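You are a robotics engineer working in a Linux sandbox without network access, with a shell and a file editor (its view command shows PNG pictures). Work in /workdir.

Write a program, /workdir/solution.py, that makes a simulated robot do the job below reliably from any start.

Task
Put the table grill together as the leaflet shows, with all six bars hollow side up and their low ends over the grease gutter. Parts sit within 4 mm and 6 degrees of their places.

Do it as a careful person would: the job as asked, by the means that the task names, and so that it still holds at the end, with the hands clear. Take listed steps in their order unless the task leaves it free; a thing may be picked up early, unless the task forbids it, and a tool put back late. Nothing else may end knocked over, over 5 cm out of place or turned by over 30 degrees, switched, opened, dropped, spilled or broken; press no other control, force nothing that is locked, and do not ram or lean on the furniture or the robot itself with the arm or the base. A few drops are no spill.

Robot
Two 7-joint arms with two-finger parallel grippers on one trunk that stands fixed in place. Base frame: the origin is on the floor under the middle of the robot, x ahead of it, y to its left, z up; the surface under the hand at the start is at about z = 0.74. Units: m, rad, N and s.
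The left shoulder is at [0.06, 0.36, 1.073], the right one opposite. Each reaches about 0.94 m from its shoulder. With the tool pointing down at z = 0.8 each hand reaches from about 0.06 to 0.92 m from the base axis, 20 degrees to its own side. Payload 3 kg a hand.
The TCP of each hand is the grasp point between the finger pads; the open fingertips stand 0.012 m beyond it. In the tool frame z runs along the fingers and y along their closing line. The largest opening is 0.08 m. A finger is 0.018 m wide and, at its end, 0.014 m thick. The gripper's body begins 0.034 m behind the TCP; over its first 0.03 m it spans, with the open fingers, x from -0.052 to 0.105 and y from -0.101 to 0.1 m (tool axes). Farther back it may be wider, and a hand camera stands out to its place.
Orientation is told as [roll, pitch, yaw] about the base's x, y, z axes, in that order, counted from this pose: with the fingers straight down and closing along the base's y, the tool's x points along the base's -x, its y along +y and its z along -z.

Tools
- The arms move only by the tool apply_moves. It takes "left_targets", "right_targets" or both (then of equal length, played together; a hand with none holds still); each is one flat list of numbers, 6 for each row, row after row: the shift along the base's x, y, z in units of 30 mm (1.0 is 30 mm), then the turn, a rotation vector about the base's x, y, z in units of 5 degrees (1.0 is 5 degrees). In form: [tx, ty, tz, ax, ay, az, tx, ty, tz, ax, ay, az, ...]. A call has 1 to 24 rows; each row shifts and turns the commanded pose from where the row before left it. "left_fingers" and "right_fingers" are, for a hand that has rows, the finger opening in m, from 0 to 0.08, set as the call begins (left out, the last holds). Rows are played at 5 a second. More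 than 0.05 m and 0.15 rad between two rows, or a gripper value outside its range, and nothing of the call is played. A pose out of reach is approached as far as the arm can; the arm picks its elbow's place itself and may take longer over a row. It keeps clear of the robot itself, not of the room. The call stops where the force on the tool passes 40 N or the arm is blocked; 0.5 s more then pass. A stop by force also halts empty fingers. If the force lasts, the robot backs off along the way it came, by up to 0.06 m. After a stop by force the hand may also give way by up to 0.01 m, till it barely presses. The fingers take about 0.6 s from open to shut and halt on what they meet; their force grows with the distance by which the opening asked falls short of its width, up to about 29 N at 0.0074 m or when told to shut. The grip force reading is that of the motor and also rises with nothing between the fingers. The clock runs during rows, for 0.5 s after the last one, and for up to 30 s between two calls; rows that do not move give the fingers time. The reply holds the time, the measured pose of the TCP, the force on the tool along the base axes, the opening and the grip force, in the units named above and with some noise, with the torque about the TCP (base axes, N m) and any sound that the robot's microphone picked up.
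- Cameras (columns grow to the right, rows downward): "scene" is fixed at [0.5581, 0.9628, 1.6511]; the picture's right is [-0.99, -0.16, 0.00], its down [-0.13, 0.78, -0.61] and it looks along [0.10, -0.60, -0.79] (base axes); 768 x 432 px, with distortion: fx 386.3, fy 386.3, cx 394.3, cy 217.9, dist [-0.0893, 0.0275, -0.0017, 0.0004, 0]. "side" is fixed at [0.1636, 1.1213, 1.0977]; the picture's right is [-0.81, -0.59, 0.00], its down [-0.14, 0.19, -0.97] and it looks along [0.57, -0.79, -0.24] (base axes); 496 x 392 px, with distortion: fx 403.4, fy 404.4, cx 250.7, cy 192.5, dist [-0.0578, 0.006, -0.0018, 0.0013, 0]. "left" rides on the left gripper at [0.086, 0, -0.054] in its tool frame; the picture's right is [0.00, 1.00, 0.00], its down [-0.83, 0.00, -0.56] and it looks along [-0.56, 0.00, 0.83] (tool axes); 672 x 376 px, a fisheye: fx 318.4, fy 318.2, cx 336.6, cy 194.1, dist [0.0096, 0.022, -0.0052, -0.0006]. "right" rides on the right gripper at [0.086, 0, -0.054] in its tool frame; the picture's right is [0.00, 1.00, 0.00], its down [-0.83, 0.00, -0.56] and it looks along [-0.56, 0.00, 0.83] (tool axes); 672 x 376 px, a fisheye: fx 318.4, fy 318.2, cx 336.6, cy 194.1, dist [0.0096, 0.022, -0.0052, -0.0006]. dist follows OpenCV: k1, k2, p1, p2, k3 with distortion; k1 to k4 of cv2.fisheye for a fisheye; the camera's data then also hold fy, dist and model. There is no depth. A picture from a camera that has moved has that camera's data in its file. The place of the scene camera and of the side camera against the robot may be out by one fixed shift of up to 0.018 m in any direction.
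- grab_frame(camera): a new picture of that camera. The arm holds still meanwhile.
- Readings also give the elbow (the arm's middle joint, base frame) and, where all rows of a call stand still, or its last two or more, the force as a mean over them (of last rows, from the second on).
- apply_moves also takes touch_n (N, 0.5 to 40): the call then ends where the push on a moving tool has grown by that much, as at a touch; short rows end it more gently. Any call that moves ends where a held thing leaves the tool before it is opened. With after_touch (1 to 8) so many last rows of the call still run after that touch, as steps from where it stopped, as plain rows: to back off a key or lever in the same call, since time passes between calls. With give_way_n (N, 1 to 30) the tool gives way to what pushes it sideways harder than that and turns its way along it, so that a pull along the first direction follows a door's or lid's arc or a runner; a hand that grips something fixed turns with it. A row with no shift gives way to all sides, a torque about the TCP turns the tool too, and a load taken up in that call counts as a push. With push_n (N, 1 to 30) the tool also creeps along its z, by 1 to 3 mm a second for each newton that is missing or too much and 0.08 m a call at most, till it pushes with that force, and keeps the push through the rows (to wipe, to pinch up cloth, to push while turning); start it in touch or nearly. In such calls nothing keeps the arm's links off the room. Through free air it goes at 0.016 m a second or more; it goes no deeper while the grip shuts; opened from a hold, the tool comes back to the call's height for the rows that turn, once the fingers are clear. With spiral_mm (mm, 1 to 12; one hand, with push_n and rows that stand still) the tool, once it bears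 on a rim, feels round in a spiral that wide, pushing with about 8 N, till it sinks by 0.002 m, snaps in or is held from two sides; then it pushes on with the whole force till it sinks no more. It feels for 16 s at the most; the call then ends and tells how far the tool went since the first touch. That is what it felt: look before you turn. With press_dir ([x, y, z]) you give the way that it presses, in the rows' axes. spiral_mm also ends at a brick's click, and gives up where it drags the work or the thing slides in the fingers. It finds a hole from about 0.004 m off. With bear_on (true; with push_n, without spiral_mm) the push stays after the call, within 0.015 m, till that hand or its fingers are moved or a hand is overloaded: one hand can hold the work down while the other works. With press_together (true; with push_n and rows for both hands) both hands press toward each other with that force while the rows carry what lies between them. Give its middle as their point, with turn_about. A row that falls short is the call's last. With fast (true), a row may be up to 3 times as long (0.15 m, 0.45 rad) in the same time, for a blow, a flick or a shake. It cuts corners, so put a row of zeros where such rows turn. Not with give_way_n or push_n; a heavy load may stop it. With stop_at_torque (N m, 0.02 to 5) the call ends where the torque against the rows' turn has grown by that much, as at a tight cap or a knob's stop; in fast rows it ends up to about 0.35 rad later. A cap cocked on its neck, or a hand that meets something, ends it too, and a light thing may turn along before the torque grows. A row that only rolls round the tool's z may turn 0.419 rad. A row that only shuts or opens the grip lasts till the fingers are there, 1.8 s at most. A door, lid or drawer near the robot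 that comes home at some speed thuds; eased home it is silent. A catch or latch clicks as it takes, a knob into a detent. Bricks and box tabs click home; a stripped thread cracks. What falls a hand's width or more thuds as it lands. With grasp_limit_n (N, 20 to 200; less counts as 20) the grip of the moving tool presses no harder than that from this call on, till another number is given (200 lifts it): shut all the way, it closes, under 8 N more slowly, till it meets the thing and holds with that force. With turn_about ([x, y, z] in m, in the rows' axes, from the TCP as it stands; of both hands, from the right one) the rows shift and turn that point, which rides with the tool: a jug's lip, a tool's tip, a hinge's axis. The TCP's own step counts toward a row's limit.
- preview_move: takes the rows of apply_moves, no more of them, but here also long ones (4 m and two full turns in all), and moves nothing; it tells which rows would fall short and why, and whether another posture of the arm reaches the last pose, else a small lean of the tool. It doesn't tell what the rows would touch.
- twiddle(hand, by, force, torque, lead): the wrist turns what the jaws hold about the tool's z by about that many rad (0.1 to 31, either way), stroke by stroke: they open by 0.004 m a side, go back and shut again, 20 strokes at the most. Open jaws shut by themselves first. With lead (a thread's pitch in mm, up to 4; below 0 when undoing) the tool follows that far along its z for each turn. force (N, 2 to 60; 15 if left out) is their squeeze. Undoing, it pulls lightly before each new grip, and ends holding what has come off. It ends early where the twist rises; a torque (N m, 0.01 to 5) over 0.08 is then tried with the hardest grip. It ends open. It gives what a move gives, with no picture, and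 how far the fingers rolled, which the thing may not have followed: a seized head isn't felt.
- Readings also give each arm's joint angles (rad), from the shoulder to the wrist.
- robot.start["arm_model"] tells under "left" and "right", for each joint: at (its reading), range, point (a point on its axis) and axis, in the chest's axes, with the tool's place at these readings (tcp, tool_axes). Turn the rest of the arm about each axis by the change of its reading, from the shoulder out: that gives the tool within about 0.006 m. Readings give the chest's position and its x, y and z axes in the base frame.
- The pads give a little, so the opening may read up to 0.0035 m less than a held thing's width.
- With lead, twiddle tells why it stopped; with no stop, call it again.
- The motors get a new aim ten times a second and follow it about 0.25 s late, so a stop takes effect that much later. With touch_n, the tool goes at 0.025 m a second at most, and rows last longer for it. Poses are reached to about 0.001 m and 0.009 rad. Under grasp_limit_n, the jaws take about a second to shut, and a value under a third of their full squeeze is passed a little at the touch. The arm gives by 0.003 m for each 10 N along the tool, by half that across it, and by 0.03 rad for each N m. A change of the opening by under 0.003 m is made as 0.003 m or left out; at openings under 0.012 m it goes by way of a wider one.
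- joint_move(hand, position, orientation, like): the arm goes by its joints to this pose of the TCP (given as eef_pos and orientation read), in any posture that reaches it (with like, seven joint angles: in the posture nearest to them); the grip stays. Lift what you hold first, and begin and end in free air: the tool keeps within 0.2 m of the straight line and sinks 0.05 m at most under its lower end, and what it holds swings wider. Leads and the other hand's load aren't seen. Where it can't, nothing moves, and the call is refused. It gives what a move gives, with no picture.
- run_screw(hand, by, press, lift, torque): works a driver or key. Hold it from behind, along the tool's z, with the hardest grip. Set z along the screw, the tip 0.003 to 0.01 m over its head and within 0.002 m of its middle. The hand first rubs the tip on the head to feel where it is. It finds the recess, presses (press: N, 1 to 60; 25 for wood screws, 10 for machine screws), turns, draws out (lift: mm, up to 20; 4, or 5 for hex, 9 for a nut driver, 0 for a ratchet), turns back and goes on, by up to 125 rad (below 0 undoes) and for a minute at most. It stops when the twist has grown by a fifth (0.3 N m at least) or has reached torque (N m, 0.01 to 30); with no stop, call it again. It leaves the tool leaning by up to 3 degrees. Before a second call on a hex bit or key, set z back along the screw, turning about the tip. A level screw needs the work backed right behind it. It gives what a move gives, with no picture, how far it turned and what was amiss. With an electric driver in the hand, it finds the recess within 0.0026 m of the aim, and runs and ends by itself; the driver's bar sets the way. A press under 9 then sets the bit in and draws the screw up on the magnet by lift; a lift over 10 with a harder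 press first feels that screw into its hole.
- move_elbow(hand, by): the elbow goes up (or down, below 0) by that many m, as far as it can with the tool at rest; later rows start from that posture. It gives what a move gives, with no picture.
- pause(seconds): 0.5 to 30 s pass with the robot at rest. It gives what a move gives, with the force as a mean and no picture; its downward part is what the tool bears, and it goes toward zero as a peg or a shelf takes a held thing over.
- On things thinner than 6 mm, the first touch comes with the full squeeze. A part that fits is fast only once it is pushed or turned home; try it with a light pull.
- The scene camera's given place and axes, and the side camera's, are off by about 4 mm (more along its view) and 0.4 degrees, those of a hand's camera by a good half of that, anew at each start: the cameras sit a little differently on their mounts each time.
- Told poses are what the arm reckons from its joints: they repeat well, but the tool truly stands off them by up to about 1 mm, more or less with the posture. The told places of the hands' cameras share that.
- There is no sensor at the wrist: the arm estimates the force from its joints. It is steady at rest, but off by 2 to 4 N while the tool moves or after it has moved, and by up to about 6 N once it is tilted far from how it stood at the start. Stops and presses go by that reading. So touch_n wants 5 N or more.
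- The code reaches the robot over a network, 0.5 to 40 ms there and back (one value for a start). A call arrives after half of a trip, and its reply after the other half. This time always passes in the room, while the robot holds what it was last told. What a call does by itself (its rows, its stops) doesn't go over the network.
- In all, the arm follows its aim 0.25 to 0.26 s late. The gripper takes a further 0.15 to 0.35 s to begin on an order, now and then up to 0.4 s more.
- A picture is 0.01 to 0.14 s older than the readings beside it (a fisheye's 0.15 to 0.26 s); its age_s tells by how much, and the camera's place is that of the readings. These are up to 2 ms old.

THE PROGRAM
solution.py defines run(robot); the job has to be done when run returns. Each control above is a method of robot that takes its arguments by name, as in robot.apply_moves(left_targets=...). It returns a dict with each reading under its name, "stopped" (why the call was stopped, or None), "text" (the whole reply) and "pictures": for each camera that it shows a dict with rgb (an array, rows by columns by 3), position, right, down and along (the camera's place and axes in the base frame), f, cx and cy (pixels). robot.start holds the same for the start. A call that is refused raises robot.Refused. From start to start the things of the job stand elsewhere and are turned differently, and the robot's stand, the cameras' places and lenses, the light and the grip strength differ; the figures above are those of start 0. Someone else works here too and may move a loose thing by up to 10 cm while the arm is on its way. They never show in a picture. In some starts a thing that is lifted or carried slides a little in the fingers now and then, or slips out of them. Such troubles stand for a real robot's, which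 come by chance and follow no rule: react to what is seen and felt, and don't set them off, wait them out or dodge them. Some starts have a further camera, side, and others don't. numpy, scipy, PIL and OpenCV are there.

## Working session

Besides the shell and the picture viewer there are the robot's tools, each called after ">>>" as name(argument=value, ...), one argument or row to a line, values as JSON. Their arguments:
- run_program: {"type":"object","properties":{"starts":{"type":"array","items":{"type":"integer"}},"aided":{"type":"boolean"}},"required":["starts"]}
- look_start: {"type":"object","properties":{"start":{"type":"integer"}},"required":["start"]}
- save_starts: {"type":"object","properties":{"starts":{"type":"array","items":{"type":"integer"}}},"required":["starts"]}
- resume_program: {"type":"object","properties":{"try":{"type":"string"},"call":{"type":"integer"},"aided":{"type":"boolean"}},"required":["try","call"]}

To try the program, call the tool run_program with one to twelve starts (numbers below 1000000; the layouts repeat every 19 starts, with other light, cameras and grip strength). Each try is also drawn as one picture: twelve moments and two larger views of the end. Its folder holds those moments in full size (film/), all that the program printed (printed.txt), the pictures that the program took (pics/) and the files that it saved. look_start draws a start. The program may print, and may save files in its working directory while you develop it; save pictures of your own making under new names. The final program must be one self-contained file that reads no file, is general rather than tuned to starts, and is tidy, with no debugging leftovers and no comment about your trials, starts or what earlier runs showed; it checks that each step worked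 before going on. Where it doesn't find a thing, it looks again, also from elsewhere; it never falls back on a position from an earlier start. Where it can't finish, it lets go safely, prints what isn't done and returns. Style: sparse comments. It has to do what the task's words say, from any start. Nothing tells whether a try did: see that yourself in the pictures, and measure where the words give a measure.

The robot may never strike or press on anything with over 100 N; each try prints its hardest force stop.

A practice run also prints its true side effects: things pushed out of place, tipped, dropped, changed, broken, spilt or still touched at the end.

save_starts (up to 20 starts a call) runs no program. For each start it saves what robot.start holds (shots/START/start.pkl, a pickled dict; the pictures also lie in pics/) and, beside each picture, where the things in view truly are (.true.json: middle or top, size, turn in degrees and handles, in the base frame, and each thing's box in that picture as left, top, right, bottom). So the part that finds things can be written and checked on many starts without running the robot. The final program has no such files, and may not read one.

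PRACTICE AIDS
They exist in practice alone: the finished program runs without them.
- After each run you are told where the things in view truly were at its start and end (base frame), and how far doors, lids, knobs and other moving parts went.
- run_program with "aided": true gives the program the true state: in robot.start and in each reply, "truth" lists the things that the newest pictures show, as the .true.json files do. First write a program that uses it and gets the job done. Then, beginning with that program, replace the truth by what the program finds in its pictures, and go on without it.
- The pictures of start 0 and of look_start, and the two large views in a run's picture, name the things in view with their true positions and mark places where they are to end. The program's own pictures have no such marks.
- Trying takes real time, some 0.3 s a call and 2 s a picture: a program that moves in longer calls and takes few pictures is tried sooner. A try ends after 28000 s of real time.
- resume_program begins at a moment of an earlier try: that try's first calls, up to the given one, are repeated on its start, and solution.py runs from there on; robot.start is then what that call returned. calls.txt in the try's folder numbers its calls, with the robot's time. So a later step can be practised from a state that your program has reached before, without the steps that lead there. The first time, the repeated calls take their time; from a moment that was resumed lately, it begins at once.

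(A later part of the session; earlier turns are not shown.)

```bash
cd /workdir; cat src/f_scene.py src/g_plan.py
```

```text
def hand_cloud(opening, slim=False):
    """Points on the hand's underside, in the tool frame. Slim fingers stand for ones that go into a narrow gap."""
    def patch(xs, ys, z):
        return [(x, y, z) for x in xs for y in ys]

    gap = opening / 2 / MM
    points = []
    for z, across in ((12, [7] if slim else [1, 7, 13]), (-12, [12 if slim else 19]), (-22, [18 if slim else 24])):
        points += patch((-8, 0, 8), [side * (gap + y) for y in across for side in (-1, 1)], z)
    points += patch(np.linspace(-24, 24, 7), np.linspace(-100, 100, 27), -34)
    points += patch((-32, 32), np.linspace(-104, 104, 14), -42) + patch((-24, 0, 24), (-106, 106), -44)
    points += patch((-54,), np.linspace(-30, 30, 9), -50)
    points += patch(np.linspace(70, 110, 6), np.linspace(-20, 20, 6), -42)
    return np.array(points) * MM


class Relief:
    """The height of a set of shapes over the ground plane of their frame."""

    CELL = 0.002

    def __init__(self, items, ground=0.0):
        points = np.vstack([carry(pose, shape.cloud) for shape, pose in items])
        self.low = points[:, :2].min(0) - 4 * self.CELL
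        cells = np.round((points[:, :2] - self.low) / self.CELL).astype(int)
        heights = np.full(cells.max(0) + 5, ground, np.float32)
        np.maximum.at(heights, tuple(cells.T), points[:, 2])
        self.heights = cv2.dilate(heights, np.ones((3, 3)))

    def overlap(self, poses, cloud):
        """How far the cloud would have to rise from each pose to come clear."""
        points = carry(poses, cloud)
        cells = np.clip(((points[..., :2] - self.low) / self.CELL + 0.5).astype(int), 0, np.array(self.heights.shape) - 1)
        return (self.heights[cells[..., 0], cells[..., 1]] - points[..., 2]).max(-1)


class Kind:
    """A sort of part: the ways to hold it, and its places in the brazier's frame."""

    def __init__(self, name, shape, places, play, walls, tip, gap, width, drop, hover, ends=()):
        self.name, self.shape, self.places, self.play = name, shape, places, play
        self.gap, self.width, self.drop, self.hover = gap * MM, width * MM, drop * MM, hover * MM
        self.hand, self.slim_hand = hand_cloud(self.gap), hand_cloud(self.gap, slim=True)
        half, self.top = shape.points.max(0)[[0, 2]]
        tips = DOWNWARD @ shift(z=-0.012)
        own = Relief([(shape, np.eye(4))], -1.0)
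        options = [(shift(x * MM, 0, tip * MM) @ turn(z=90 * DEG) @ tips, 3.0) for x in ends]
        for x, y, tilt in itertools.product(np.arange(-0.084, 0.085, 0.012), walls, range(-30, 31, 10)):
            grip = shift(x, y * MM, tip * MM) @ turn(y=tilt * DEG) @ tips
            if abs(x) < half - 0.02 and own.overlap(grip, self.hand[self.hand[:, 2] < -0.03]) < -3 * MM:
                end_unseen = half + x > 0.078
                options.append((grip, (x / 0.06) ** 2 + (tilt / 25) ** 2 + 1.0 * end_unseen))
        self.grips, self.costs = map(np.array, zip(*options))


PAN_KIND = Kind("coal pan", PAN, [PAN_PLACE], spread(4, 4, 0.3, 0, 0, 2), (-53.5, 53.5),
                tip=13, gap=12, width=2.9, drop=5, hover=50)
RAIL_KIND = Kind("rail", RAIL, RAIL_PLACES, spread(1, 0.7, 0.3, 0.5, 0, 0.3), (0,),
                 tip=18, gap=18, width=6, drop=2, hover=42)
GUTTER_KIND = Kind("gutter", GUTTER, [GUTTER_PLACE], spread(4, 1.5, 0.3, 0, 0, 0.7), (-12.5, 12.5),
                   tip=7, gap=11, width=2.9, drop=4, hover=25, ends=(-108.5, 108.5))
BAR_KIND = Kind("bar", BAR, BAR_PLACES, spread(4, 0.3, 0.3, 0, 0, 0.1), (0,),
                tip=7.5, gap=27, width=23.5, drop=15, hover=25)
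KINDS = [PAN_KIND, RAIL_KIND, GUTTER_KIND, BAR_KIND]
HALF_TURNS = np.array([np.eye(4), turn(z=np.pi)])


def close(pose, goal, mm, degrees):
    """Whether a part that looks the same when turned round lies that near the goal."""
    return any(np.linalg.norm(v[:3]) < mm * MM and np.linalg.norm(v[3:]) < degrees * DEG
               for v in map(to_vector, inv(goal) @ pose @ HALF_TURNS))


def on_table(front, points):
    inside = points[:, 0] - front[0] - front[1] * points[:, 1]
    return inside.min() > -0.12 and inside.max() < 0.52


def search(plan, shape, rests, others, possible):
    """The best fit of a shape in one of its rest poses, clear of the other shapes; None if there is no good one."""
    taken = Relief(others, TABLE_Z) if others else None

    def allowed(pose):
        return possible(carry(pose, shape.points)) and not (taken and taken.overlap(pose, shape.points) > 0.01)

    fits = [Fit(shape, guess, plan.views, spread(4, 4, 0.5, 0, 0, 1.5), others)
            for rest in rests for guess in plan.candidates(shape, rest, 5, 2 * np.pi, allowed)]
    return max((fit for fit in fits if fit.support > 0.6 and fit.count > 40), key=lambda fit: fit.support, default=None)


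class Thing:
    """Something that lies on the table, or in its seat on a carrier: a stand, the brazier or a hand."""

    def __init__(self, name, shape, seat, carrier=None, kind=None):
        self.name, self.shape, self.seat, self.carrier, self.kind = name, shape, seat, carrier, kind
        self.place, self.lost = None, False

    @property
    def pose(self):
        return self.seat if self.carrier is None else self.carrier.pose @ self.seat

    @property
    def astray(self):
        return self.place is not None and not close(self.seat, self.kind.places[self.place], 2.5, 3)

    def put(self, pose, carrier=None):
        self.seat, self.carrier = pose if carrier is None else inv(carrier.pose) @ pose, carrier


class Berth:
    """Where a part is to go: a seat on the table or on a carrier, which may be one of its kind's places."""

    def __init__(self, seat, carrier=None, place=None):
        self.seat, self.carrier, self.place = seat, carrier, place

    pose = Thing.pose


class Scene:
    """What is known of the things on the table."""

    def __init__(self, front, brazier, bars, rails, pan, gutter):
        self.front = front
        self.brazier = Thing("brazier", BRAZIER, brazier)
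        self.stands = [Thing("rail stand", RAIL_STAND, rails), Thing("bar stand", BAR_STAND, bars)]
        self.parts = [Thing("coal pan", PAN, pan, None, PAN_KIND)]
        self.parts += [Thing("rail", RAIL, seat, self.stands[0], RAIL_KIND) for seat in RAIL_SEATS]
        self.parts += [Thing("gutter", GUTTER, gutter, None, GUTTER_KIND)]
        self.parts += [Thing("bar", BAR, seat, self.stands[1], BAR_KIND) for seat in BAR_SEATS]
        self.things = [self.brazier] + self.stands + self.parts

    @property
    def level(self):
        """The table's height as the cameras see it."""
        return np.mean([TABLE_Z] + [thing.pose[2, 3] for thing in [self.brazier] + self.stands])

    def todo(self, kind=None):
        return [part for part in self.parts if part.place is None and kind in (None, part.kind)]

    def free_places(self, kind):
        return sorted(set(range(len(kind.places))) - {part.place for part in self.parts if part.kind is kind})

    def riders(self, carrier):
        return [part for part in self.parts if part.carrier is carrier]

    def whole(self, thing):
        """The shape of a thing with all that it carries."""
        return joined([(thing.shape, np.eye(4))] + [(part.shape, part.seat) for part in self.riders(thing)])

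    def blockers(self, *seen):
        return [(thing.shape, thing.pose) for thing in self.things if thing not in seen and not thing.lost]

    def neighbours(self, part):
        return sum(np.linalg.norm((other.pose - part.pose)[:3, 3]) < 0.045 for other in self.parts) - 1

    def loose(self):
        """The things that stay behind when the brazier is moved."""
        return self.stands + [part for part in self.parts if part.carrier in [None] + self.stands]

    def relief(self, things):
        return Relief([(thing.shape, thing.pose) for thing in things], TABLE_Z)

    def inside_edge(self, points):
        return (points[..., 0] - self.front[0] - self.front[1] * points[..., 1]).min(-1)
def outline(x, y, z, centre=(0, 0)):
    return box_cloud(np.array([x, y, 0]) * MM, 0.012) + np.array([*centre, z]) * MM


FOOTPRINT = np.vstack([outline(124, 89, 5), outline(160, 51, 46), outline(115, 20, 48, (0, -105))])
FEET = outline(106, 70, 0)
GUTTER_ROOM = outline(128, 32, 5)
PINCHES = [shift(x * MM, y * MM, z * MM) @ turn(z=yaw * DEG) @ turn(x=lean * DEG) @ DOWNWARD for lean in (0, -14, 14)
           for x, y, z, yaw in [(0, -81, 57, 0), (-35, -81, 57, 0), (35, -81, 57, 0), (0, 81, 72, 0),
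                                (-116, 0, 90, 90), (116, 0, 90, 90)]]


@functools.lru_cache(None)
def built_up(kind, without=None):
    """The brazier's relief with the parts up to this kind in their places."""
    return Relief([(BRAZIER, np.eye(4))] + [(k.shape, place) for k in KINDS[:KINDS.index(kind) + 1]
                                            for i, place in enumerate(k.places) if (k, i) != (kind, without)])


@functools.lru_cache(None)
def placings(kind, place):
    """Tool poses for a place, in the brazier's frame, and the cost of having to let go above it."""
    tools = kind.places[place] @ HALF_TURNS[:, None] @ kind.grips
    rise = built_up(kind, place).overlap(tools, kind.hand)
    return tools, np.where(rise < kind.drop, np.clip(rise + 2 * MM, 0, None) * 100, np.inf)


def strain(arm, tools):
    """A cost that grows near the arm's limits and is infinite beyond them."""
    slack, twist = arm.slack(tools), arm.heading(tools)[1]
    cost = np.clip(1 - slack / 0.02, 0, 1) ** 2 + 0.2 * (twist / arm.TWIST) ** 2
    return np.where((slack > 0) & (twist < arm.TWIST), cost, np.inf)


class Planner:
    """Chooses arms and grips, and where the brazier has to stand for them."""

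    BLOCKED = 100.0
    DRAG = 3.0
    CLEARING = 4.0

    def __init__(self, scene, arms):
        self.scene, self.arms = scene, arms
        self.gutter = next((part for part in scene.todo(GUTTER_KIND) if part.carrier is None), None)
        self.reliefs = {}

    def around(self, part):
        if part not in self.reliefs:
            later = KINDS[KINDS.index(part.kind):] + [None]
            self.reliefs[part] = self.scene.relief([t for t in self.scene.loose() if t is not part and t.kind in later])
        return self.reliefs[part]

    def pick_costs(self, kind, pose, around, brazier):
        """Costs by arm, half turn and grip."""
        tools = pose @ HALF_TURNS[:, None] @ kind.grips
        costs = np.array([strain(arm, tools) for arm in self.arms])
        near = np.isfinite(costs).any(0)
        overlap = np.zeros(near.shape)
        overlap[near] = np.maximum(around.overlap(tools[near], kind.slim_hand),
                                   built_up(kind, 0).overlap(inv(brazier) @ tools[near], kind.slim_hand))
        return np.where(overlap < -1 * MM, costs, np.inf)

    def place_costs(self, kind, place, brazier):
        tools, costs = placings(kind, place)
        return np.array([strain(arm, brazier @ tools) + costs + kind.costs for arm in self.arms])

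    def pairing(self, kind, brazier):
        """Pairs the parts of a kind with its free places: a list of (cost, part, place)."""
        parts, places = self.scene.todo(kind), self.scene.free_places(kind)
        picks = [self.pick_costs(kind, part.pose, self.around(part), brazier).min(1) for part in parts]
        puts = [self.place_costs(kind, place, brazier).min(1) for place in places]
        table = np.array([[min((a + b).min(), self.BLOCKED) for b in puts] for a in picks]).reshape(len(parts), len(places))
        return [(table[i, j], parts[i], places[j]) for i, j in zip(*linear_sum_assignment(table))]

    def drag(self, goal):
        """The best (cost, arm, grip) for sliding the brazier to the goal."""
        brazier = self.scene.brazier.pose
        way = unit(inv(brazier)[:2, :2] @ (goal - brazier)[:2, 3])
        options = [(np.inf, None, None)]
        for arm, grip in itertools.product(self.arms, self.pinches):
            lever = abs(grip[0, 3] * way[1] - grip[1, 3] * way[0])
            cost = strain(arm, np.array([brazier, goal]) @ grip).max() + (lever / 0.07) ** 2 + 50 * (1 + grip[2, 2])
            options.append((cost, arm, grip))
        return min(options, key=lambda option: option[0])

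    def pinches(self):
        scene = self.scene
        riders = scene.riders(scene.brazier)
        grips = PINCHES + [part.seat @ shift(x, 0, 0.032) @ DOWNWARD for part in riders
                           if part.kind is RAIL_KIND and part.place is not None for x in np.arange(-0.09, 0.1, 0.018)]
        grips = np.array([grip @ half for grip in grips for half in HALF_TURNS])
        relief = scene.relief(scene.loose() + [scene.brazier] + riders)
        return grips[relief.overlap(scene.brazier.pose @ grips, hand_cloud(0.016, slim=True)) < 0]

    def sweep(self, goal):
        start = self.scene.brazier.pose
        return np.linspace(start, goal, int(np.linalg.norm(goal - start) / 0.01) + 2)[1:]

    def judge(self, goal, in_the_way):
        """The cost of the rest of the job with the brazier at the goal, and whether the gutter must be set aside."""
        total, clear = 0.0, False
        for rank, kind in enumerate(KINDS):
            costs = [cost for cost, _, _ in self.pairing(kind, goal)]
            if kind is GUTTER_KIND and self.gutter:
                if goal is not self.scene.brazier.pose:
                    overshot = shift(*0.012 * unit((self.gutter.pose - goal)[:2, 3])) @ goal
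                    costs = [max(costs[0], self.pairing(kind, overshot)[0][0])]
                aside = min(self.place_costs(kind, 0, goal).min(), self.BLOCKED) + self.CLEARING
                clear = in_the_way or aside < costs[0]
                costs = [aside] if clear else costs
            total += sum(cost * (1 if cost < self.BLOCKED else 7 ** (3 - rank)) for cost in costs)
        return total, clear

    def stations(self):
        """Places for the brazier, the best first: (cost, pose, whether the gutter must be set aside)."""
        scene, here = self.scene, self.scene.brazier.pose
        fixed = scene.relief([thing for thing in scene.loose() if thing is not self.gutter])
        gutter = self.gutter and scene.relief([self.gutter])
        cost, clear = self.judge(here, False)
        found = [(cost, here, clear)]
        for dx, dy in itertools.product(np.arange(-0.28, 0.09, 0.02), np.arange(-0.16, 0.17, 0.02)):
            goal, length = shift(dx, dy) @ here, np.hypot(dx, dy)
            if length < 0.03 or not 0.03 < scene.inside_edge(carry(goal, FEET)) < 0.2:
                continue
            if fixed.overlap(self.sweep(goal), FOOTPRINT).max() > 0:
                continue
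            effort = self.DRAG + 5 * length + self.drag(goal)[0]
            if effort < cost:
                rest, clear = self.judge(goal, gutter and gutter.overlap(self.sweep(goal), FOOTPRINT).max() > 0)
                found.append((effort + rest, goal, clear))
        return sorted(found, key=lambda station: station[0])

    def transfer(self, part, pick_costs, place_costs):
        """The best (cost, arm, grip in the part's frame, half turn at the place)."""
        total = pick_costs[:, :, None] + place_costs[:, None]
        arm, before, after, grip = np.unravel_index(total.argmin(), total.shape)
        return total.min(), self.arms[arm], HALF_TURNS[before] @ part.kind.grips[grip], HALF_TURNS[before ^ after]

    def next_step(self):
        """The next arm, part, grip and berth, or None if no part can be done from here."""
        scene, brazier = self.scene, self.scene.brazier.pose
        kind = scene.todo()[0].kind
        pairs = [pair for pair in self.pairing(kind, brazier) if pair[0] < self.BLOCKED]
        if not pairs:
            return None
        _, part, place = min(pairs, key=lambda pair: (scene.neighbours(pair[1]), pair[0]))
        picks = self.pick_costs(kind, part.pose, self.around(part), brazier)
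        _, arm, grip, half = self.transfer(part, picks, self.place_costs(kind, place, brazier))
        return arm, part, grip, Berth(kind.places[place] @ half, scene.brazier, place)

    def destination(self, arm, part, goal, origin):
        """The goal for a held part if the arm reaches it, else another free place, else where the part came from."""
        scene, kind = self.scene, part.kind
        others = [Berth(kind.places[place] @ half, scene.brazier, place)
                  for place in scene.free_places(kind) for half in HALF_TURNS if kind is scene.todo()[0].kind]
        around = scene.relief([thing for thing in scene.things if thing is not part])
        for berth in [goal] + others + [origin]:
            tool = berth.pose @ inv(part.seat)
            if arm.reaches(tool, 5 * MM) and around.overlap(tool, kind.slim_hand) < kind.drop + 3 * MM:
                return berth
        raise Stuck(f"there is no place within reach for the {part.name}")

    def touch(self, bar):
        """An arm, and a tool pose in the bar's frame with the fingertips on its edges."""
        options = []
        for arm, x, tilt, half in itertools.product(self.arms, (-0.04, -0.02, 0, 0.02, 0.04), range(-30, 31, 10), HALF_TURNS):
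            touch = half @ shift(x, 0, BAR_KIND.top) @ turn(y=tilt * DEG) @ DOWNWARD @ shift(np.sign(tilt) * 0.009, 0, -0.012)
            options.append((strain(arm, bar.pose @ touch) + (x / 0.04) ** 2 + (tilt / 15) ** 2, arm, touch))
        return min(options, key=lambda option: option[0])[1:]

    def set_aside(self, goal):
        """Arm, grip and a free spot for the gutter, from which it can be hung once the brazier is at the goal."""
        scene, gutter, here = self.scene, self.gutter, self.scene.brazier.pose
        others = [(thing.shape, thing.pose) for thing in scene.loose() if thing is not gutter]
        around = Relief(others, TABLE_Z)
        taken = Relief(others + [(BRAZIER, pose) for pose in (here, (here + goal) / 2, goal)], TABLE_Z)
        picks = self.pick_costs(GUTTER_KIND, gutter.pose, around, here)
        hangs = self.place_costs(GUTTER_KIND, 0, goal)
        span = [thing.pose[1, 3] for thing in scene.things]
        options = [(np.inf, None)]
        for x, y, yaw in itertools.product(scene.front[0] + np.arange(0.045, 0.26, 0.03),
                                           np.arange(min(span), max(span), 0.03), (0, 45, 90, 135)):
            spot = shift(x, y, TABLE_Z) @ turn(z=yaw * DEG)
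            if scene.inside_edge(carry(spot, GUTTER.points)) < 0.03 or taken.overlap(spot, GUTTER_ROOM) > 0:
                continue
            puts = self.pick_costs(GUTTER_KIND, spot, around, here) + GUTTER_KIND.costs
            cost, arm, grip, half = self.transfer(gutter, picks, puts)
            overshot = shift(*0.02 * unit((spot - goal)[:2, 3])) @ goal
            cost += self.transfer(gutter, self.pick_costs(GUTTER_KIND, spot, around, overshot), hangs)[0]
            options.append((cost + 2 * np.linalg.norm((spot - gutter.pose)[:2, 3]), (arm, grip, spot @ half)))
        return min(options, key=lambda option: option[0])[1]
```

```bash
cd /workdir; cat src/h_lookout.py src/i_job.py; cat exp/common.py exp/trace.py
```

```text
class Lookout:
    """Keeps the scene in step with what the hands' cameras show."""

    def __init__(self, robot):
        self.arms = [Arm(robot, "left"), Arm(robot, "right")]
        self.scene = None

    def use(self, arm):
        for other in self.arms:
            if other is not arm and np.linalg.norm((other.pose - other.home)[:3, 3]) > 0.03:
                other.travel(other.home)

    def scan(self, x, opening=None):
        """Pictures of the whole table, by arm."""
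        views = {}
        for arm, stops in zip(self.arms, ((0.56, 0.27), (-0.26, 0.02))):
            self.use(arm)
            views[arm] = [arm.overlook(np.array([x, y, TABLE_Z]), shift(x, y) @ DOWNWARD, opening, 0.38) for y in stops]
        return views

    def survey(self):
        first = {arm: arm.look() for arm in self.arms}
        for x in (0.68, 0.75, 0.62):
            views = []
            for arm, own in self.scan(x, 0.08).items():
                calibrate([first[arm]] + own)
                views += own
            front, plan, found = table_front(views + list(first.values())), Plan(views), []
            for shape in (BRAZIER, BAR_SET, RAIL_SET, PAN, GUTTER):
                fit = search(plan, shape, [shift(z=TABLE_Z)], found, lambda points: on_table(front, points))
                if fit is None:
                    break
                found.append((shape, fit.pose))
            else:
                self.scene = Scene(front, *[pose for _, pose in found])
                return
        raise Stuck("not all of the grill's parts could be found")

    def find(self, thing):
        """Looks for a thing round where it was last seen, then all over the table."""
        scene, last = self.scene, thing.pose[:3, 3]
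        others = scene.blockers(thing, *scene.riders(thing))
        arm = min(self.arms, key=lambda arm: np.linalg.norm(arm.shoulder - last) - len(scene.riders(arm)))
        for wide in (False, True, True):
            if wide:
                plan = Plan(sum(self.scan(0.7).values(), []))
            else:
                self.use(arm)
                views = [arm.overlook(np.array([last[0], last[1] + y, TABLE_Z]), shift(*last) @ DOWNWARD, None, 0.36)
                         for y in (-0.06, 0.06)]
                plan = Plan(views, last[:2] - 0.18, last[:2] + 0.18)
            fit = search(plan, scene.whole(thing), [shift(z=TABLE_Z)], others, lambda points: on_table(scene.front, points))
            if fit:
                thing.put(fit.pose)
                thing.lost = False
                return
        raise Stuck(f"the {thing.name} could not be found")

    def locate(self, thing, views):
        """Updates the pose of something that stands on the table, with all that it carries."""
        scene = self.scene
        if thing.kind:
            thing.put(shift(z=scene.level - thing.pose[2, 3]) @ thing.pose)
        fit = Fit(scene.whole(thing), thing.pose, views, spread(3, 3, 0.15 if thing.kind else 1, 0, 0, 1),
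                  scene.blockers(thing, *scene.riders(thing)))
        if fit.latest < 0.35:
            thing.lost = True
            raise Trouble(f"the {thing.name} is no longer where it was")
        thing.put(fit.pose)

    def watch(self, view):
        """Makes sure that the things which a picture shows well have not been moved."""
        scene = self.scene
        for thing in scene.things:
            if thing.carrier is None and thing.shape.edges.size + len(scene.riders(thing)):
                shape = scene.whole(thing)
                if view.sees(carry(thing.pose, shape.points)).mean() > 0.6:
                    self.locate(thing, [view])

    def measure(self, part, views, doubt):
        """Updates the seat of a part on its carrier. Tells whether it was seen there."""
        fit = Fit(part.shape, part.pose, views, doubt, self.scene.blockers(part))
        if fit.support > 0.55:
            part.put(fit.pose, part.carrier)
        return fit.support > 0.55

    def check_hold(self, arm, part):
        if arm.opening < 1.2 * MM:
            part.put(part.pose)
            part.lost = True
            raise Trouble(f"the {part.name} has left the fingers")

    def look_holding(self, arm, part):
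        """Takes a picture, and updates how the part lies in the fingers."""
        self.check_hold(arm, part)
        view = arm.look()
        steady, slid = (Fit(part.shape, part.pose, [view], doubt, reach=reach, pivot=inv(part.seat))
                        for doubt, reach in ((spread(1, 0.3, 0.7, 1, 0.7, 0.3), 8), (spread(6, 0.4, 4, 3, 6, 0.3), 48)))
        fit = slid if slid.support > steady.support + 0.1 else steady
        if fit.support < 0.5:
            raise Stuck(f"the {part.name} lies askew in the fingers")
        part.put(fit.pose, arm)
        return view

    def inspect(self, arm, parts):
        """Measures how parts sit in their places, from two sides where one of them seems not to."""
        views, centre = [], np.mean([part.pose[:3, 3] for part in parts], axis=0)
        for yaw in (0, -40 * DEG * np.sign(wrap(arm.heading(arm.pose)[0] + arm.side))):
            views.append(arm.overlook(centre, turn(z=yaw) @ arm.pose, distance=0.27))
            self.locate(self.scene.brazier, views)
            unseen = [part for part in parts if not self.measure(part, views, part.kind.play)]
            parts = [part for part in parts if part in unseen or part.astray]
            if not parts:
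                return
        for part in unseen:
            part.place, part.lost = None, True
class Job(Lookout):
    PATIENCE = 6

    def __init__(self, robot):
        super().__init__(robot)
        self.arranged, self.drags, self.done = False, 0, False
        self.origin = self.goal = None

    def pick(self, arm, part, grip, goal):
        kind, base = part.kind, part.carrier or part
        self.use(arm)
        hover = shift(z=kind.top - carry(grip, [0, 0, 0.012])[2] + 0.014)
        views = [arm.overlook(part.pose[:3, 3], part.pose @ grip, kind.gap)]
        self.locate(base, views)
        arm.travel(hover @ part.pose @ grip)
        views.append(arm.look())
        self.locate(base, views)
        if base is not part and not self.measure(part, views, spread(2, 0.7, 1, 1, 0.3, 0.3)):
            part.lost = True
            raise Trouble(f"the {part.name} is no longer where it was")
        arm.slide(shift(z=-5 * MM) @ hover @ part.pose @ grip)
        if not arm.feel_to(part.pose @ grip):
            raise Trouble(f"the fingers did not get round the {part.name}")
        arm.fingers(0.0)
        if abs(arm.opening - kind.width) > 1.5 * MM:
            arm.fingers(kind.gap)
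            raise Trouble(f"the fingers did not shut on the {part.name}")
        self.origin, self.goal = Berth(part.seat, part.carrier), goal
        part.carrier, part.seat = arm, inv(grip)
        arm.slide(shift(z=0.04) @ arm.aim, step=0.005)

    def clearance(self, part, pose):
        """How far over a pose the held part must be let go, for the hand to stay off the other things."""
        around = self.scene.relief([thing for thing in self.scene.things if thing is not part])
        overlap = around.overlap(pose @ inv(part.seat), part.kind.hand)
        return np.clip(overlap + 2 * MM, 0.3 * MM, part.kind.drop + 2 * MM) + 0.5 * (TABLE_Z - self.scene.brazier.pose[2, 3])

    def place(self, arm, part, berth):
        def tool(height):
            return shift(z=height) @ berth.pose @ inv(part.seat)

        def look():
            views.append(self.look_holding(arm, part))
            if berth.carrier:
                self.locate(berth.carrier, views[-2:])
            elif len(views) == 1:
                self.watch(views[0])

        views, hover = [], part.kind.hover
        high = max(arm.CLEAR_Z + 0.02 - tool(0)[2, 3], hover + 0.02)
        arm.travel(tool(high))
        look()
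        arm.slide(tool(high - 0.01))
        for attempt in range(5):
            if not arm.feel_to(tool(hover)):
                raise Trouble(f"the {part.name} met something")
            look()
            aside = from_vector(np.roll([1, 0, 0, 0, 0, 0], 1) * (0, 0, 1, -1, 0)[attempt] * MM)
            height = self.clearance(part, berth.pose)
            arm.slide(tool(hover - 5 * MM) @ aside)
            arm.feel_to(tool(height) @ aside)
            look()
            if close(shift(z=-height) @ part.pose, berth.pose, 3, 3):
                self.let_go(arm, part, berth)
                return
            arm.slide(shift(z=hover - height) @ arm.aim, step=0.005)
        raise Trouble(f"the {part.name} did not go home")

    def let_go(self, arm, part, berth):
        arm.fingers(part.kind.gap)
        part.seat, part.carrier, part.place = berth.seat, berth.carrier, berth.place
        arm.slide(shift(z=0.03) @ arm.aim, step=0.005)

    def deliver(self, part):
        arm, scene = part.carrier, self.scene
        self.check_hold(arm, part)
        self.use(arm)
        self.place(arm, part, Planner(scene, self.arms).destination(arm, part, self.goal, self.origin))
        if part.place is not None:
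            self.inspect(arm, [other for other in scene.riders(scene.brazier)
                               if other.kind is part.kind and other.place is not None])

    def nudge(self, part):
        """Slides a bar along its notches by the friction of the fingertips on its edges."""
        brazier = self.scene.brazier
        arm, touch = Planner(self.scene, self.arms).touch(part)
        self.use(arm)
        arm.travel(shift(z=0.02) @ part.pose @ touch, 0.012)
        self.locate(brazier, [arm.look()])
        arm.slide(shift(z=0.008) @ part.pose @ touch)
        arm.slide(shift(z=TABLE_Z - brazier.pose[2, 3] - 3 * MM) @ part.pose @ touch, step=0.002)
        way = (inv(part.seat) @ part.kind.places[part.place])[0, 3]
        arm.slide(shift(*part.pose[:3, 0] * (way + np.sign(way) * 1.5 * MM)) @ arm.aim, step=0.002)
        arm.slide(shift(z=0.02) @ arm.aim, step=0.005)
        part.seat = part.seat @ shift(way)
        self.inspect(arm, [part])

    def drag(self, arm, grip, goal):
        brazier = self.scene.brazier
        self.use(arm)
        views = [arm.overlook(carry(brazier.pose, [0, 0, 0.06]), brazier.pose @ grip, 0.016, 0.3)]
        self.watch(views[0])
        arm.travel(shift(z=0.035) @ brazier.pose @ grip)
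        self.locate(brazier, views + [arm.look()])
        if not arm.feel_to(brazier.pose @ grip):
            raise Trouble("the fingers did not get round the brazier's wall")
        arm.fingers(0.0)
        if 2 * MM < arm.opening < 8 * MM:
            self.drags += 1
            arm.slide(shift(*(goal - brazier.pose)[:2, 3]) @ arm.aim, step=0.008)
            brazier.put(shift(*(arm.pose - brazier.pose @ grip)[:2, 3]) @ brazier.pose)
        arm.fingers(0.016)
        arm.slide(shift(z=0.03) @ arm.aim, step=0.005)
        self.locate(brazier, [arm.overlook(carry(brazier.pose, [0, 0, 0.06]), arm.pose)])

    def arrange(self):
        """Takes one step towards a layout in which the arms reach every part and place."""
        planner = Planner(self.scene, self.arms)
        for _, goal, clear in planner.stations():
            aside = clear and planner.set_aside(goal)
            if aside:
                arm, grip, spot = aside
                return self.pick(arm, planner.gutter, grip, Berth(spot))
            if not clear and goal is self.scene.brazier.pose:
                break
            if not clear and self.drags < 5:
                return self.drag(*planner.drag(goal)[1:], goal)
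        self.arranged = True

    def step(self):
        scene = self.scene
        lost = [thing for thing in scene.things if thing.lost]
        held = [part for part in scene.parts if part.carrier in self.arms]
        astray = [part for part in scene.parts if part.astray]
        if lost:
            self.arranged = False
            self.find(lost[0])
        elif held:
            self.deliver(held[0])
        elif astray and astray[0].kind is BAR_KIND:
            self.nudge(astray[0])
        elif astray:
            astray[0].place = None
        elif not scene.todo():
            arm = min(self.arms, key=lambda arm: np.linalg.norm((arm.pose - scene.brazier.pose)[:3, 3]))
            self.use(arm)
            self.inspect(arm, [part for part in scene.parts if part.kind is not PAN_KIND])
            self.done = not any(part.lost or part.astray for part in scene.parts)
        elif not self.arranged:
            self.arrange()
        else:
            move = Planner(scene, self.arms).next_step()
            if move is None:
                self.arranged = False
                raise Trouble(f"no arm can take a {scene.todo()[0].name} to its place")
            self.pick(*move)

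    def work(self):
        self.survey()
        troubles = 0
        for _ in range(120):
            try:
                self.step()
            except Trouble as trouble:
                print(f"Trying again: {trouble}.")
                troubles += 1
            if self.done:
                return
            if troubles > self.PATIENCE:
                break
        raise Stuck("too many steps went wrong")

    def finish(self):
        self.use(None)


def run(robot):
    job = Job(robot)
    try:
        job.work()
        print("The grill is put together.")
    except (Stuck, Trouble) as reason:
        print(f"Not finished: {reason}.")
    job.finish()
np.set_printoptions(suppress=True,precision=1,linewidth=200)
def tpose(c,yaw,z=0.74): return shift(c[0],c[1],z)@turn(z=yaw*DEG)
def things(robot,cams=('scene',)):
    T=[]
    for c in cams: T+=robot.grab_frame(camera=c).get('truth',[])
    return T
def truelayout(T0):
    T=[]
    for t in T0:
        if not any(o['name']==t['name'] and o['centre']==t['centre'] for o in T): T.append(t)
    g=lambda n:[t for t in T if t['name']==n];L={}
    t=g('table brazier')[0];L['brazier']=tpose(t['centre'],t['yaw'])@shift(y=0.018)
    t=g('coal pan')[0];L['pan']=tpose(t['centre'],t['yaw'])
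    t=g('grease gutter')[0];L['gutter']=tpose(t['centre'],t['yaw'])
    r=g('notched rail');L['rails']=tpose(np.mean([t['centre'] for t in r],0),r[0]['yaw'])
    r=g('grill bar');L['bars']=tpose(np.mean([t['centre'] for t in r],0),r[0]['yaw']+90)
    return L
def fmt(T):
    v=to_vector(T);return '%s %s'%((v[:3]/MM).round(1),(v[3:]/DEG).round(1))
def grip(x,y,z,tilt): return shift(x*MM,y*MM,z*MM)@turn(y=tilt*DEG)@DOWNWARD
import json,pickle
LOG=[]
_look=Arm.look
def look(self):
    v=_look(self);LOG.append(dict(arm=self.name,tool=self.pose.tolist(),opening=self.opening,mount=self.mount.tolist()));json.dump(LOG,open('log.json','w'));return v
Arm.look=look
import time,traceback
T0=time.time()
_Fit=Fit.__init__
NAMES={id(BRAZIER):'brazier',id(PAN):'pan',id(GUTTER):'gutter',id(RAIL):'rail',id(BAR):'bar',id(BAR_SET):'barset',id(RAIL_SET):'railset'}
OUT=open('trace.txt','w')
JOB=[]
NCALL=[0]
def say(*a): print(*a,file=OUT,flush=True)
_whole=Scene.whole
def whole(self,thing):
    s=_whole(self,thing);s.label=NAMES.get(id(thing.shape),thing.name)+'+';return s
Scene.whole=whole
def finit(self,shape,guess,views,doubt,*a,**k):
    _Fit(self,shape,guess,views,doubt,*a,**k)
    name=getattr(shape,'label',None) or NAMES.get(id(shape),'set')
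    say('     fit',name,'v',[getattr(v,'n',-1) for v in views],'d',fmt(inv(guess)@self.pose),'sup %.2f %.2f n %d'%(self.support,self.latest,self.count),'err',(self.error/np.r_[[MM]*3,[DEG]*3]).round(1))
    FITS.append(dict(shape=name.rstrip('+'),views=[getattr(v,'n',-1) for v in views],pose=self.pose.tolist(),support=float(self.support)));json.dump(FITS,open('fits.json','w'))
FITS=[]
Fit.__init__=finit
_look2=Arm.look
def look2(self):
    v=_look2(self);v.n=len(LOG)-1;return v
Arm.look=look2
_play=Arm.play
def play(self,poses,opening=None,touch=None):
    ok=_play(self,poses,opening,touch)
    e=inv(poses[-1])@self.pose
    if not ok or opening is not None or touch or np.linalg.norm(e[:3,3])>0.0015: say('       play',NCALL[0],self.name,'ok' if ok else 'STOP',touch,'miss',fmt(e),'F',self.force,'w %.1f'%(self.opening/MM))
    return ok
Arm.play=play
def show(x):
    if isinstance(x,Berth): return 'berth(%s %s %s)'%(x.carrier and x.carrier.name,x.place,fmt(x.seat))
    if isinstance(x,list): return str([show(y) for y in x])
    return x.name if hasattr(x,'name') else fmt(x) if isinstance(x,np.ndarray) and x.shape==(4,4) else str(x)[:30]
def snapshot():
    j=JOB[0]
    if j.scene is None: return
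    S=j.scene;idx={id(t):i for i,t in enumerate(S.things)};idx.update({id(a):a.name for a in j.arms})
    SNAPS.append(dict(call=NCALL[0],view=len(LOG),front=list(S.front),mounts=[a.mount.tolist() for a in j.arms],things=[dict(seat=t.seat.tolist(),pose=t.pose.tolist(),carrier=idx.get(id(t.carrier)),place=t.place,lost=bool(t.lost)) for t in S.things]))
    for k in ('goal','origin'):
        b=getattr(j,k,None);SNAPS[-1][k]=b and [b.seat.tolist(),idx.get(id(b.carrier)),b.place and int(b.place)]
    r=j.arms[0].robot.start;SNAPS[-1]['extra']=json.loads(json.dumps({k:r[k] for k in ('arm_model','chest position')},default=lambda a:a.tolist()))
    json.dump(SNAPS,open('snaps.json','w'))
SNAPS=[]
def traced(name):
    f=getattr(Job,name)
    def g(self,*a,**k):
        if not JOB: JOB.append(self)
        say(name,' '.join(show(x) for x in a),'call %d t %.0f cpu %.0f'%(NCALL[0],time.time()-T0,time.process_time()));snapshot()
        try: return f(self,*a,**k)
        except (Trouble,Stuck) as e:
            if not hasattr(e,'said'): e.said=1;say('!!',type(e).__name__,e)
            raise
        finally:
            if name=='inspect':
                for p in a[1]:
                    if p.place is not None: say('  => error',p.name,p.place,fmt(min((inv(p.kind.places[p.place])@p.seat@h for h in HALF_TURNS),key=lambda T:-T[0,0])))
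    setattr(Job,name,g)
for n in ('survey','find','pick','place','let_go','inspect','drag','arrange','finish','nudge','hand_over','right'):
    if hasattr(Job,n): traced(n)
class Spy:
    def __init__(s,r): s.r=r;s.start=r.start;s.Refused=r.Refused
    def __getattr__(s,n):
        f=getattr(s.r,n)
        def g(**k):
            NCALL[0]+=1;r=f(**k)
            if r.get('stopped'): say('       stopped',NCALL[0],str(r['stopped'])[:200])
            for l in r.get('text','').split('\n'):
                if any(w in l.lower() for w in ('sound','thud','click','hear','short')): say('       text',NCALL[0],l[:200])
            return r
        return g
_run=run
def run(robot):
    try: _run(Spy(robot))
    except Exception: say(traceback.format_exc());print(traceback.format_exc()[-300:])
    print('real %.0f cpu %.0f'%(time.time()-T0,time.process_time()))
```

```bash
cd /workdir; cat dev/lib.py dev/show.py dev/crop.py dev/sim.py dev/mkresume.py exp/e1.py; tail -3 dev/o1.txt; ls runs; ls runs/013_start8 | head -30
```

```text
import sys,json,glob,re,pickle,os,time
src=''.join(open(f).read() for f in sorted(glob.glob('/workdir/src/[a-z]_*.py')))
exec(compile(src,'all_src','exec'),globals())
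from mont import mont,gam
NOM=None
def loadview(f,mount,opening=0.08,tool=None):
    f=f[:-4] if f.endswith('.png') else f
    p=json.load(open(f+'.json'));p['rgb']=cv2.imread(f+'.png')[...,::-1].copy()
    v=View(p,np.eye(4),opening,mount)
    if tool is None:
        M=np.eye(4);M[:3,:3]=np.array([[0,1,0],[-0.8269,0,-0.5624],[-0.5624,0,0.8269]]).T;M[:3,3]=[0.0855,0,-0.054]
        tool=v.told@inv(M)
    v.tool=tool;v.name=os.path.basename(f)
    return v
def overlay(v,items,scale=2,g=0.6,r=2.5,blockers=()):
    im=gam(np.clip(v.image[...,::-1],0,255).astype(np.uint8),g);im=cv2.resize(im,None,fx=scale,fy=scale,interpolation=cv2.INTER_CUBIC)
    for sh,T in items:
        e=Edges(v,sh,T,3,blockers);d,q=e.nearest(r)
        for p,dd,qq,o in zip(e.pixels,d,q,e.outline):
            c=(0,255,0) if qq>0.2 and abs(dd)<0.7 else (0,255,255) if qq>0.2 else (0,0,255)
            cv2.circle(im,tuple(int(round(a*16)) for a in (p+0.5)*scale-0.5),16,c,-1,cv2.LINE_AA,4)
    return im
def tpose(c,yaw,z=0.74): return shift(c[0],c[1],z)@turn(z=yaw*DEG)
def toolpose(pos,ori):
    T=shift(*pos);T[:3,:3]=Rotation.from_euler('xyz',ori).as_matrix()@DOWNWARD[:3,:3];return T
def startviews(s):
    st=pickle.load(open(f'/workdir/shots/{s}/start.pkl','rb'));V=[]
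    for h in ('left','right'):
        V.append(View(st['pictures'][h],toolpose(st[h+'_eef_pos'],st[h+'_orientation']),st[h+'_gripper_width'],np.zeros(6)))
    return V
def truth(s):
    out=[]
    for f in glob.glob(f'/workdir/shots/{s}/pics/*.true.json'):
        for t in json.load(open(f))['things']:
            if not any(o['name']==t['name'] and o['centre']==t['centre'] for o in out): out.append(t)
    return out
def layout(s):
    T=truth(s);g=lambda n:[t for t in T if t['name']==n];L={}
    t=g('table brazier')[0];L['brazier']=tpose(t['centre'],t['yaw'])@shift(y=0.018)
    t=g('coal pan')[0];L['pan']=tpose(t['centre'],t['yaw'])
    t=g('grease gutter')[0];L['gutter']=tpose(t['centre'],t['yaw'])
    r=g('notched rail');L['rails']=tpose(np.mean([t['centre'] for t in r],0),r[0]['yaw'])
    r=g('grill bar');L['bars']=tpose(np.mean([t['centre'] for t in r],0),r[0]['yaw']+90)
    return L
def perr(A,B,sym=True):
    d=to_vector(inv(B)@A);y=wrap(yaw_of(A)-yaw_of(B))
    if sym: y=wrap(2*y)/2
    return np.r_[(A[:3,3]-B[:3,3])/MM,y/DEG]
class FakeRobot:
    def __init__(s,n): s.start=pickle.load(open(f'/workdir/shots/{n}/start.pkl','rb'))
EDGE={4:.57,5:.57,9:.57,10:.57,7:.62}
def truescene(s):
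    L=layout(s);return Scene((EDGE.get(s,.52),0),L['brazier'],L['bars'],L['rails'],L['pan'],L['gutter'])
def runviews(d):
    d=glob.glob('/workdir/runs/'+d+'*')[0];log=json.load(open(d+'/log.json'))
    F=[f for f in sorted(glob.glob(d+'/pics/*.png')) if re.search(r'_(left|right)\.png',f) and not os.path.basename(f).startswith('000')]
    last={l['arm']:np.array(l['mount']) for l in log}
    class L(dict):
        def __missing__(s,i):
            l=log[i];v=loadview(F[i],last[l['arm']],l['opening'],np.array(l['tool']));s[i]=v;return v
    V=L();V.files=F;V.log=log;V.dir=d
    V.fits=json.load(open(d+'/fits.json')) if os.path.exists(d+'/fits.json') else []
    return V
SH=dict(brazier=BRAZIER,pan=PAN,gutter=GUTTER,rail=RAIL,bar=BAR)
def snapscene(V,call,arms):
    s=[x for x in json.load(open(V.dir+'/snaps.json')) if x['call']<=call][-1]
    I=np.eye(4);S=Scene(tuple(s['front']),I,I,I,I,I)
    for t,d in zip(S.things,s['things']):
        c=d['carrier'];t.seat=np.array(d['seat']);t.place=d['place'];t.lost=d['lost']
        t.carrier=None if c is None else {a.name:a for a in arms}[c] if isinstance(c,str) else S.things[c]
    return S
def fakearms(n=0):
    R=FakeRobot(n);return [Arm(R,'left'),Arm(R,'right')]
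def fmt(T):
    v=to_vector(T);return '%s %s'%((v[:3]/MM).round(1),(v[3:]/DEG).round(1))
np.set_printoptions(suppress=True,precision=3,linewidth=200)
from lib import *
V=runviews(sys.argv[1]);ims=[];lab=[]
for a in sys.argv[2:]:
    i=int(a.rstrip('o'))
    items=[(SH[f['shape']],np.array(f['pose'])) for f in V.fits if f['views'][-1]==i and f['shape'] in SH] if a.endswith('o') else []
    ims.append(overlay(V[i],items,1.4,0.6));lab.append(a)
mont(ims,2,'m1.png',1,lab)
from lib import *
# crop.py RUN x0 y0 x1 y1 scale views...
V=runviews(sys.argv[1]);x0,y0,x1,y1,sc=map(int,sys.argv[2:7]);ims=[];lab=[]
for a in sys.argv[7:]:
    i=int(a.rstrip('o'))
    items=[(SH[f['shape']],np.array(f['pose'])) for f in V.fits if f['views'][-1]==i and f['shape'] in SH and f['shape']!='brazier'] if a.endswith('o') else []
    ims.append(overlay(V[i],items,sc,0.5)[y0*sc:y1*sc,x0*sc:x1*sc]);lab.append(a)
mont(ims,max(1,1900//ims[0].shape[1]),'m1.png',1,lab)
from lib import *
class Sim(Job):
    def __init__(s,n,seed,target):
        super().__init__(FakeRobot(n));s.n=n;s.rng=np.random.default_rng(seed);s.target=target;s.out=[];s.worst=1
    def survey(s):
        s.scene=truescene(s.n)
        for t in s.scene.things:
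            if t.carrier is None: t.put(shift(*s.rng.normal(size=2)*0.002)@t.pose)
    def use(s,a): pass
    def check_hold(s,a,p): pass
    def find(s,t): t.lost=False
    def inspect(s,a,p): pass
    def near(s,t):
        S=s.scene
        if t is None or t.name!=s.target: return
        s.target=None
        rel=S.relief([o for o in S.things if o is not t and o.carrier is not t and o.carrier not in s.arms]);pts=S.whole(t).cloud[::7].copy();pts[:,2]=0.003
        for _ in range(200):
            a=s.rng.uniform(0,7);d=s.rng.uniform(0.05,0.1);T=shift(d*np.cos(a),d*np.sin(a))@t.pose
            far=min(np.linalg.norm((T[:2,3]-x.shoulder[:2])) for x in s.arms)
            if rel.overlap(T,pts)<0 and S.inside_edge(carry(T,pts))>0.01 and far<max(0.80,min(np.linalg.norm((t.pose[:2,3]-x.shoulder[:2])) for x in s.arms)):
                s.out.append('[%s %+.0f %+.0f]'%(t.name,*(T-t.pose)[:2,3]*100));t.put(T);t.lost=True;raise Trouble('moved')
    def pick(s,arm,part,grip,goal):
        s.near(part.carrier or part)
        s.origin,s.goal=Berth(part.seat,part.carrier),goal
        arm.pose=part.pose@grip;part.carrier,part.seat=arm,inv(grip)
    def place(s,arm,part,b):
        s.near(b.carrier)
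        g=inv(part.seat);g=g if g[1,1]>0 else HALF_TURNS[1]@g
        s.out.append(f'{part.name[0]}{"-" if b.place is None else b.place}{arm.name[0].upper()}'+("(%.0f,%.0f)"%((g@shift(z=.012))[0,3]/MM,np.degrees(np.arctan2(-g[0,2],-g[2,2]))) if VERB else ''))
        part.seat,part.carrier,part.place=b.seat,b.carrier,b.place
    def drag(s,arm,grip,goal):
        B=s.scene.brazier;s.near(B);s.drags+=1;s.out.append('drag%s(%.0f,%.0f)'%(arm.name[0].upper(),*(goal-B.pose)[:2,3]*100))
        B.put(shift(*s.rng.normal(size=2)*0.003)@goal@turn(z=s.rng.normal()*2*DEG))
VERB=os.environ.get('V')
import builtins
_p=print
import lib;lib.print=lambda *a,**k:None
def print(*a,**k): pass
for target in sys.argv[1].split(','):
  for n in (map(int,sys.argv[3:]) if len(sys.argv)>3 else range(19)):
    j=Sim(n,int(sys.argv[2])+n,target);t0=time.time()
    try: j.work();r='ok'
    except Stuck as e: r='FAIL '+str(e)
    _p(n,r,' '.join(j.out),'%.0fs'%(time.time()-t0),flush=True)
import sys,json,glob,pickle
d=glob.glob('/workdir/runs/'+sys.argv[1]+'*')[0];call=int(sys.argv[2])
s=[x for x in json.load(open(d+'/snaps.json')) if x['call']<=call][-1]
n=int(d.split('start')[-1].split('_')[0])
st=pickle.load(open(f'/workdir/shots/{n%19}/start.pkl','rb'))
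import numpy as np
def plain(x):
    if isinstance(x,dict): return {k:plain(v) for k,v in x.items()}
    if isinstance(x,(list,tuple,np.ndarray)): return [plain(v) for v in x]
    return x.item() if hasattr(x,'item') else x
s['extra']=s.get('extra') or {k:plain(st[k]) for k in ('arm_model','chest position')}
open('/workdir/exp/state.py','w').write('STATE='+repr(s)+'''
def restore(self):
    if not JOB: JOB.append(self)
    I=np.eye(4);S=self.scene=Scene(tuple(STATE['front']),I,I,I,I,I)
    for a,m in zip(self.arms,STATE['mounts']): a.mount[:]=m
    for t,d in zip(S.things,STATE['things']):
        c=d['carrier'];t.seat=np.array(d['seat']);t.place=d['place'];t.lost=d['lost']
        t.carrier=None if c is None else {a.name:a for a in self.arms}[c] if isinstance(c,str) else S.things[c]
    for k in ('goal','origin'):
        b=STATE.get(k)
        if b: setattr(self,k,Berth(np.array(b[0]),None if b[1] is None else S.things[b[1]],b[2]))
    self.arranged=True
    if 'after_restore' in globals(): after_restore(self)
Job.survey=restore
_spy=Spy.__init__
def spy(s,r):
    _spy(s,r);s.start=dict(STATE['extra'],**r.start);NCALL[0]=%d
Spy.__init__=spy
'''%call)
print('snapshot at call',s['call'])
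def after_restore(self):
    S=self.scene;arm=self.arms[0];part=S.todo()[0];part.place=0
    for depth,amount in ((1.5,5),(2.5,-5),(3.5,5)):
        x=24*MM
        top=part.pose@shift(x,0,15.3*MM)@turn(z=np.pi)@DOWNWARD@shift(z=-0.012)
        arm.travel(shift(z=0.008)@top,0.012)
        f0=arm.force.copy()
        arm.slide(shift(z=-depth*MM)@top,step=0.002)
        say('pressed',arm.force-f0,fmt(inv(top)@arm.pose))
        d=part.pose[:3,0]*(-amount*MM)
        arm.slide(shift(*d)@arm.aim,step=0.002)
        say('slid',arm.force-f0,fmt(inv(top)@arm.pose))
        arm.slide(shift(z=0.02)@arm.aim,step=0.005)
        v=[arm.overlook(part.pose[:3,3],arm.pose)]
        self.locate(S.brazier,v);self.measure(part,v,part.kind.play)
        say('now',fmt(inv(BAR_PLACES[0]@HALF_TURNS[1])@part.seat))
    raise Stuck('test')
11 ok c0L [rail stand +6 +4] r1L r0L g0R b5R b3R b4R b2R b1R b0R 7s
12 ok dragL(-8,2) c0L [rail stand +7 +2] dragL(-10,2) r0L r1L g0R b3L b1L b2L b5R b4R b0L 7s
13 ok dragL(-8,-4) c0L [rail stand +3 +6] r1L r0L g0L b3R b4R b5R b2R b0L b1L 9s
002_start0
003_start10
003_start4
005_start13
006_start13
007_start11
008_start0
009_start0
010_start0
011_start1
011_start2
012_start2
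013_start3
013_start4
013_start5
013_start6
013_start7
013_start8
calls.txt
film
film.png
fits.json
log.json
pics
printed.txt
snaps.json
solution.py
trace.txt
```

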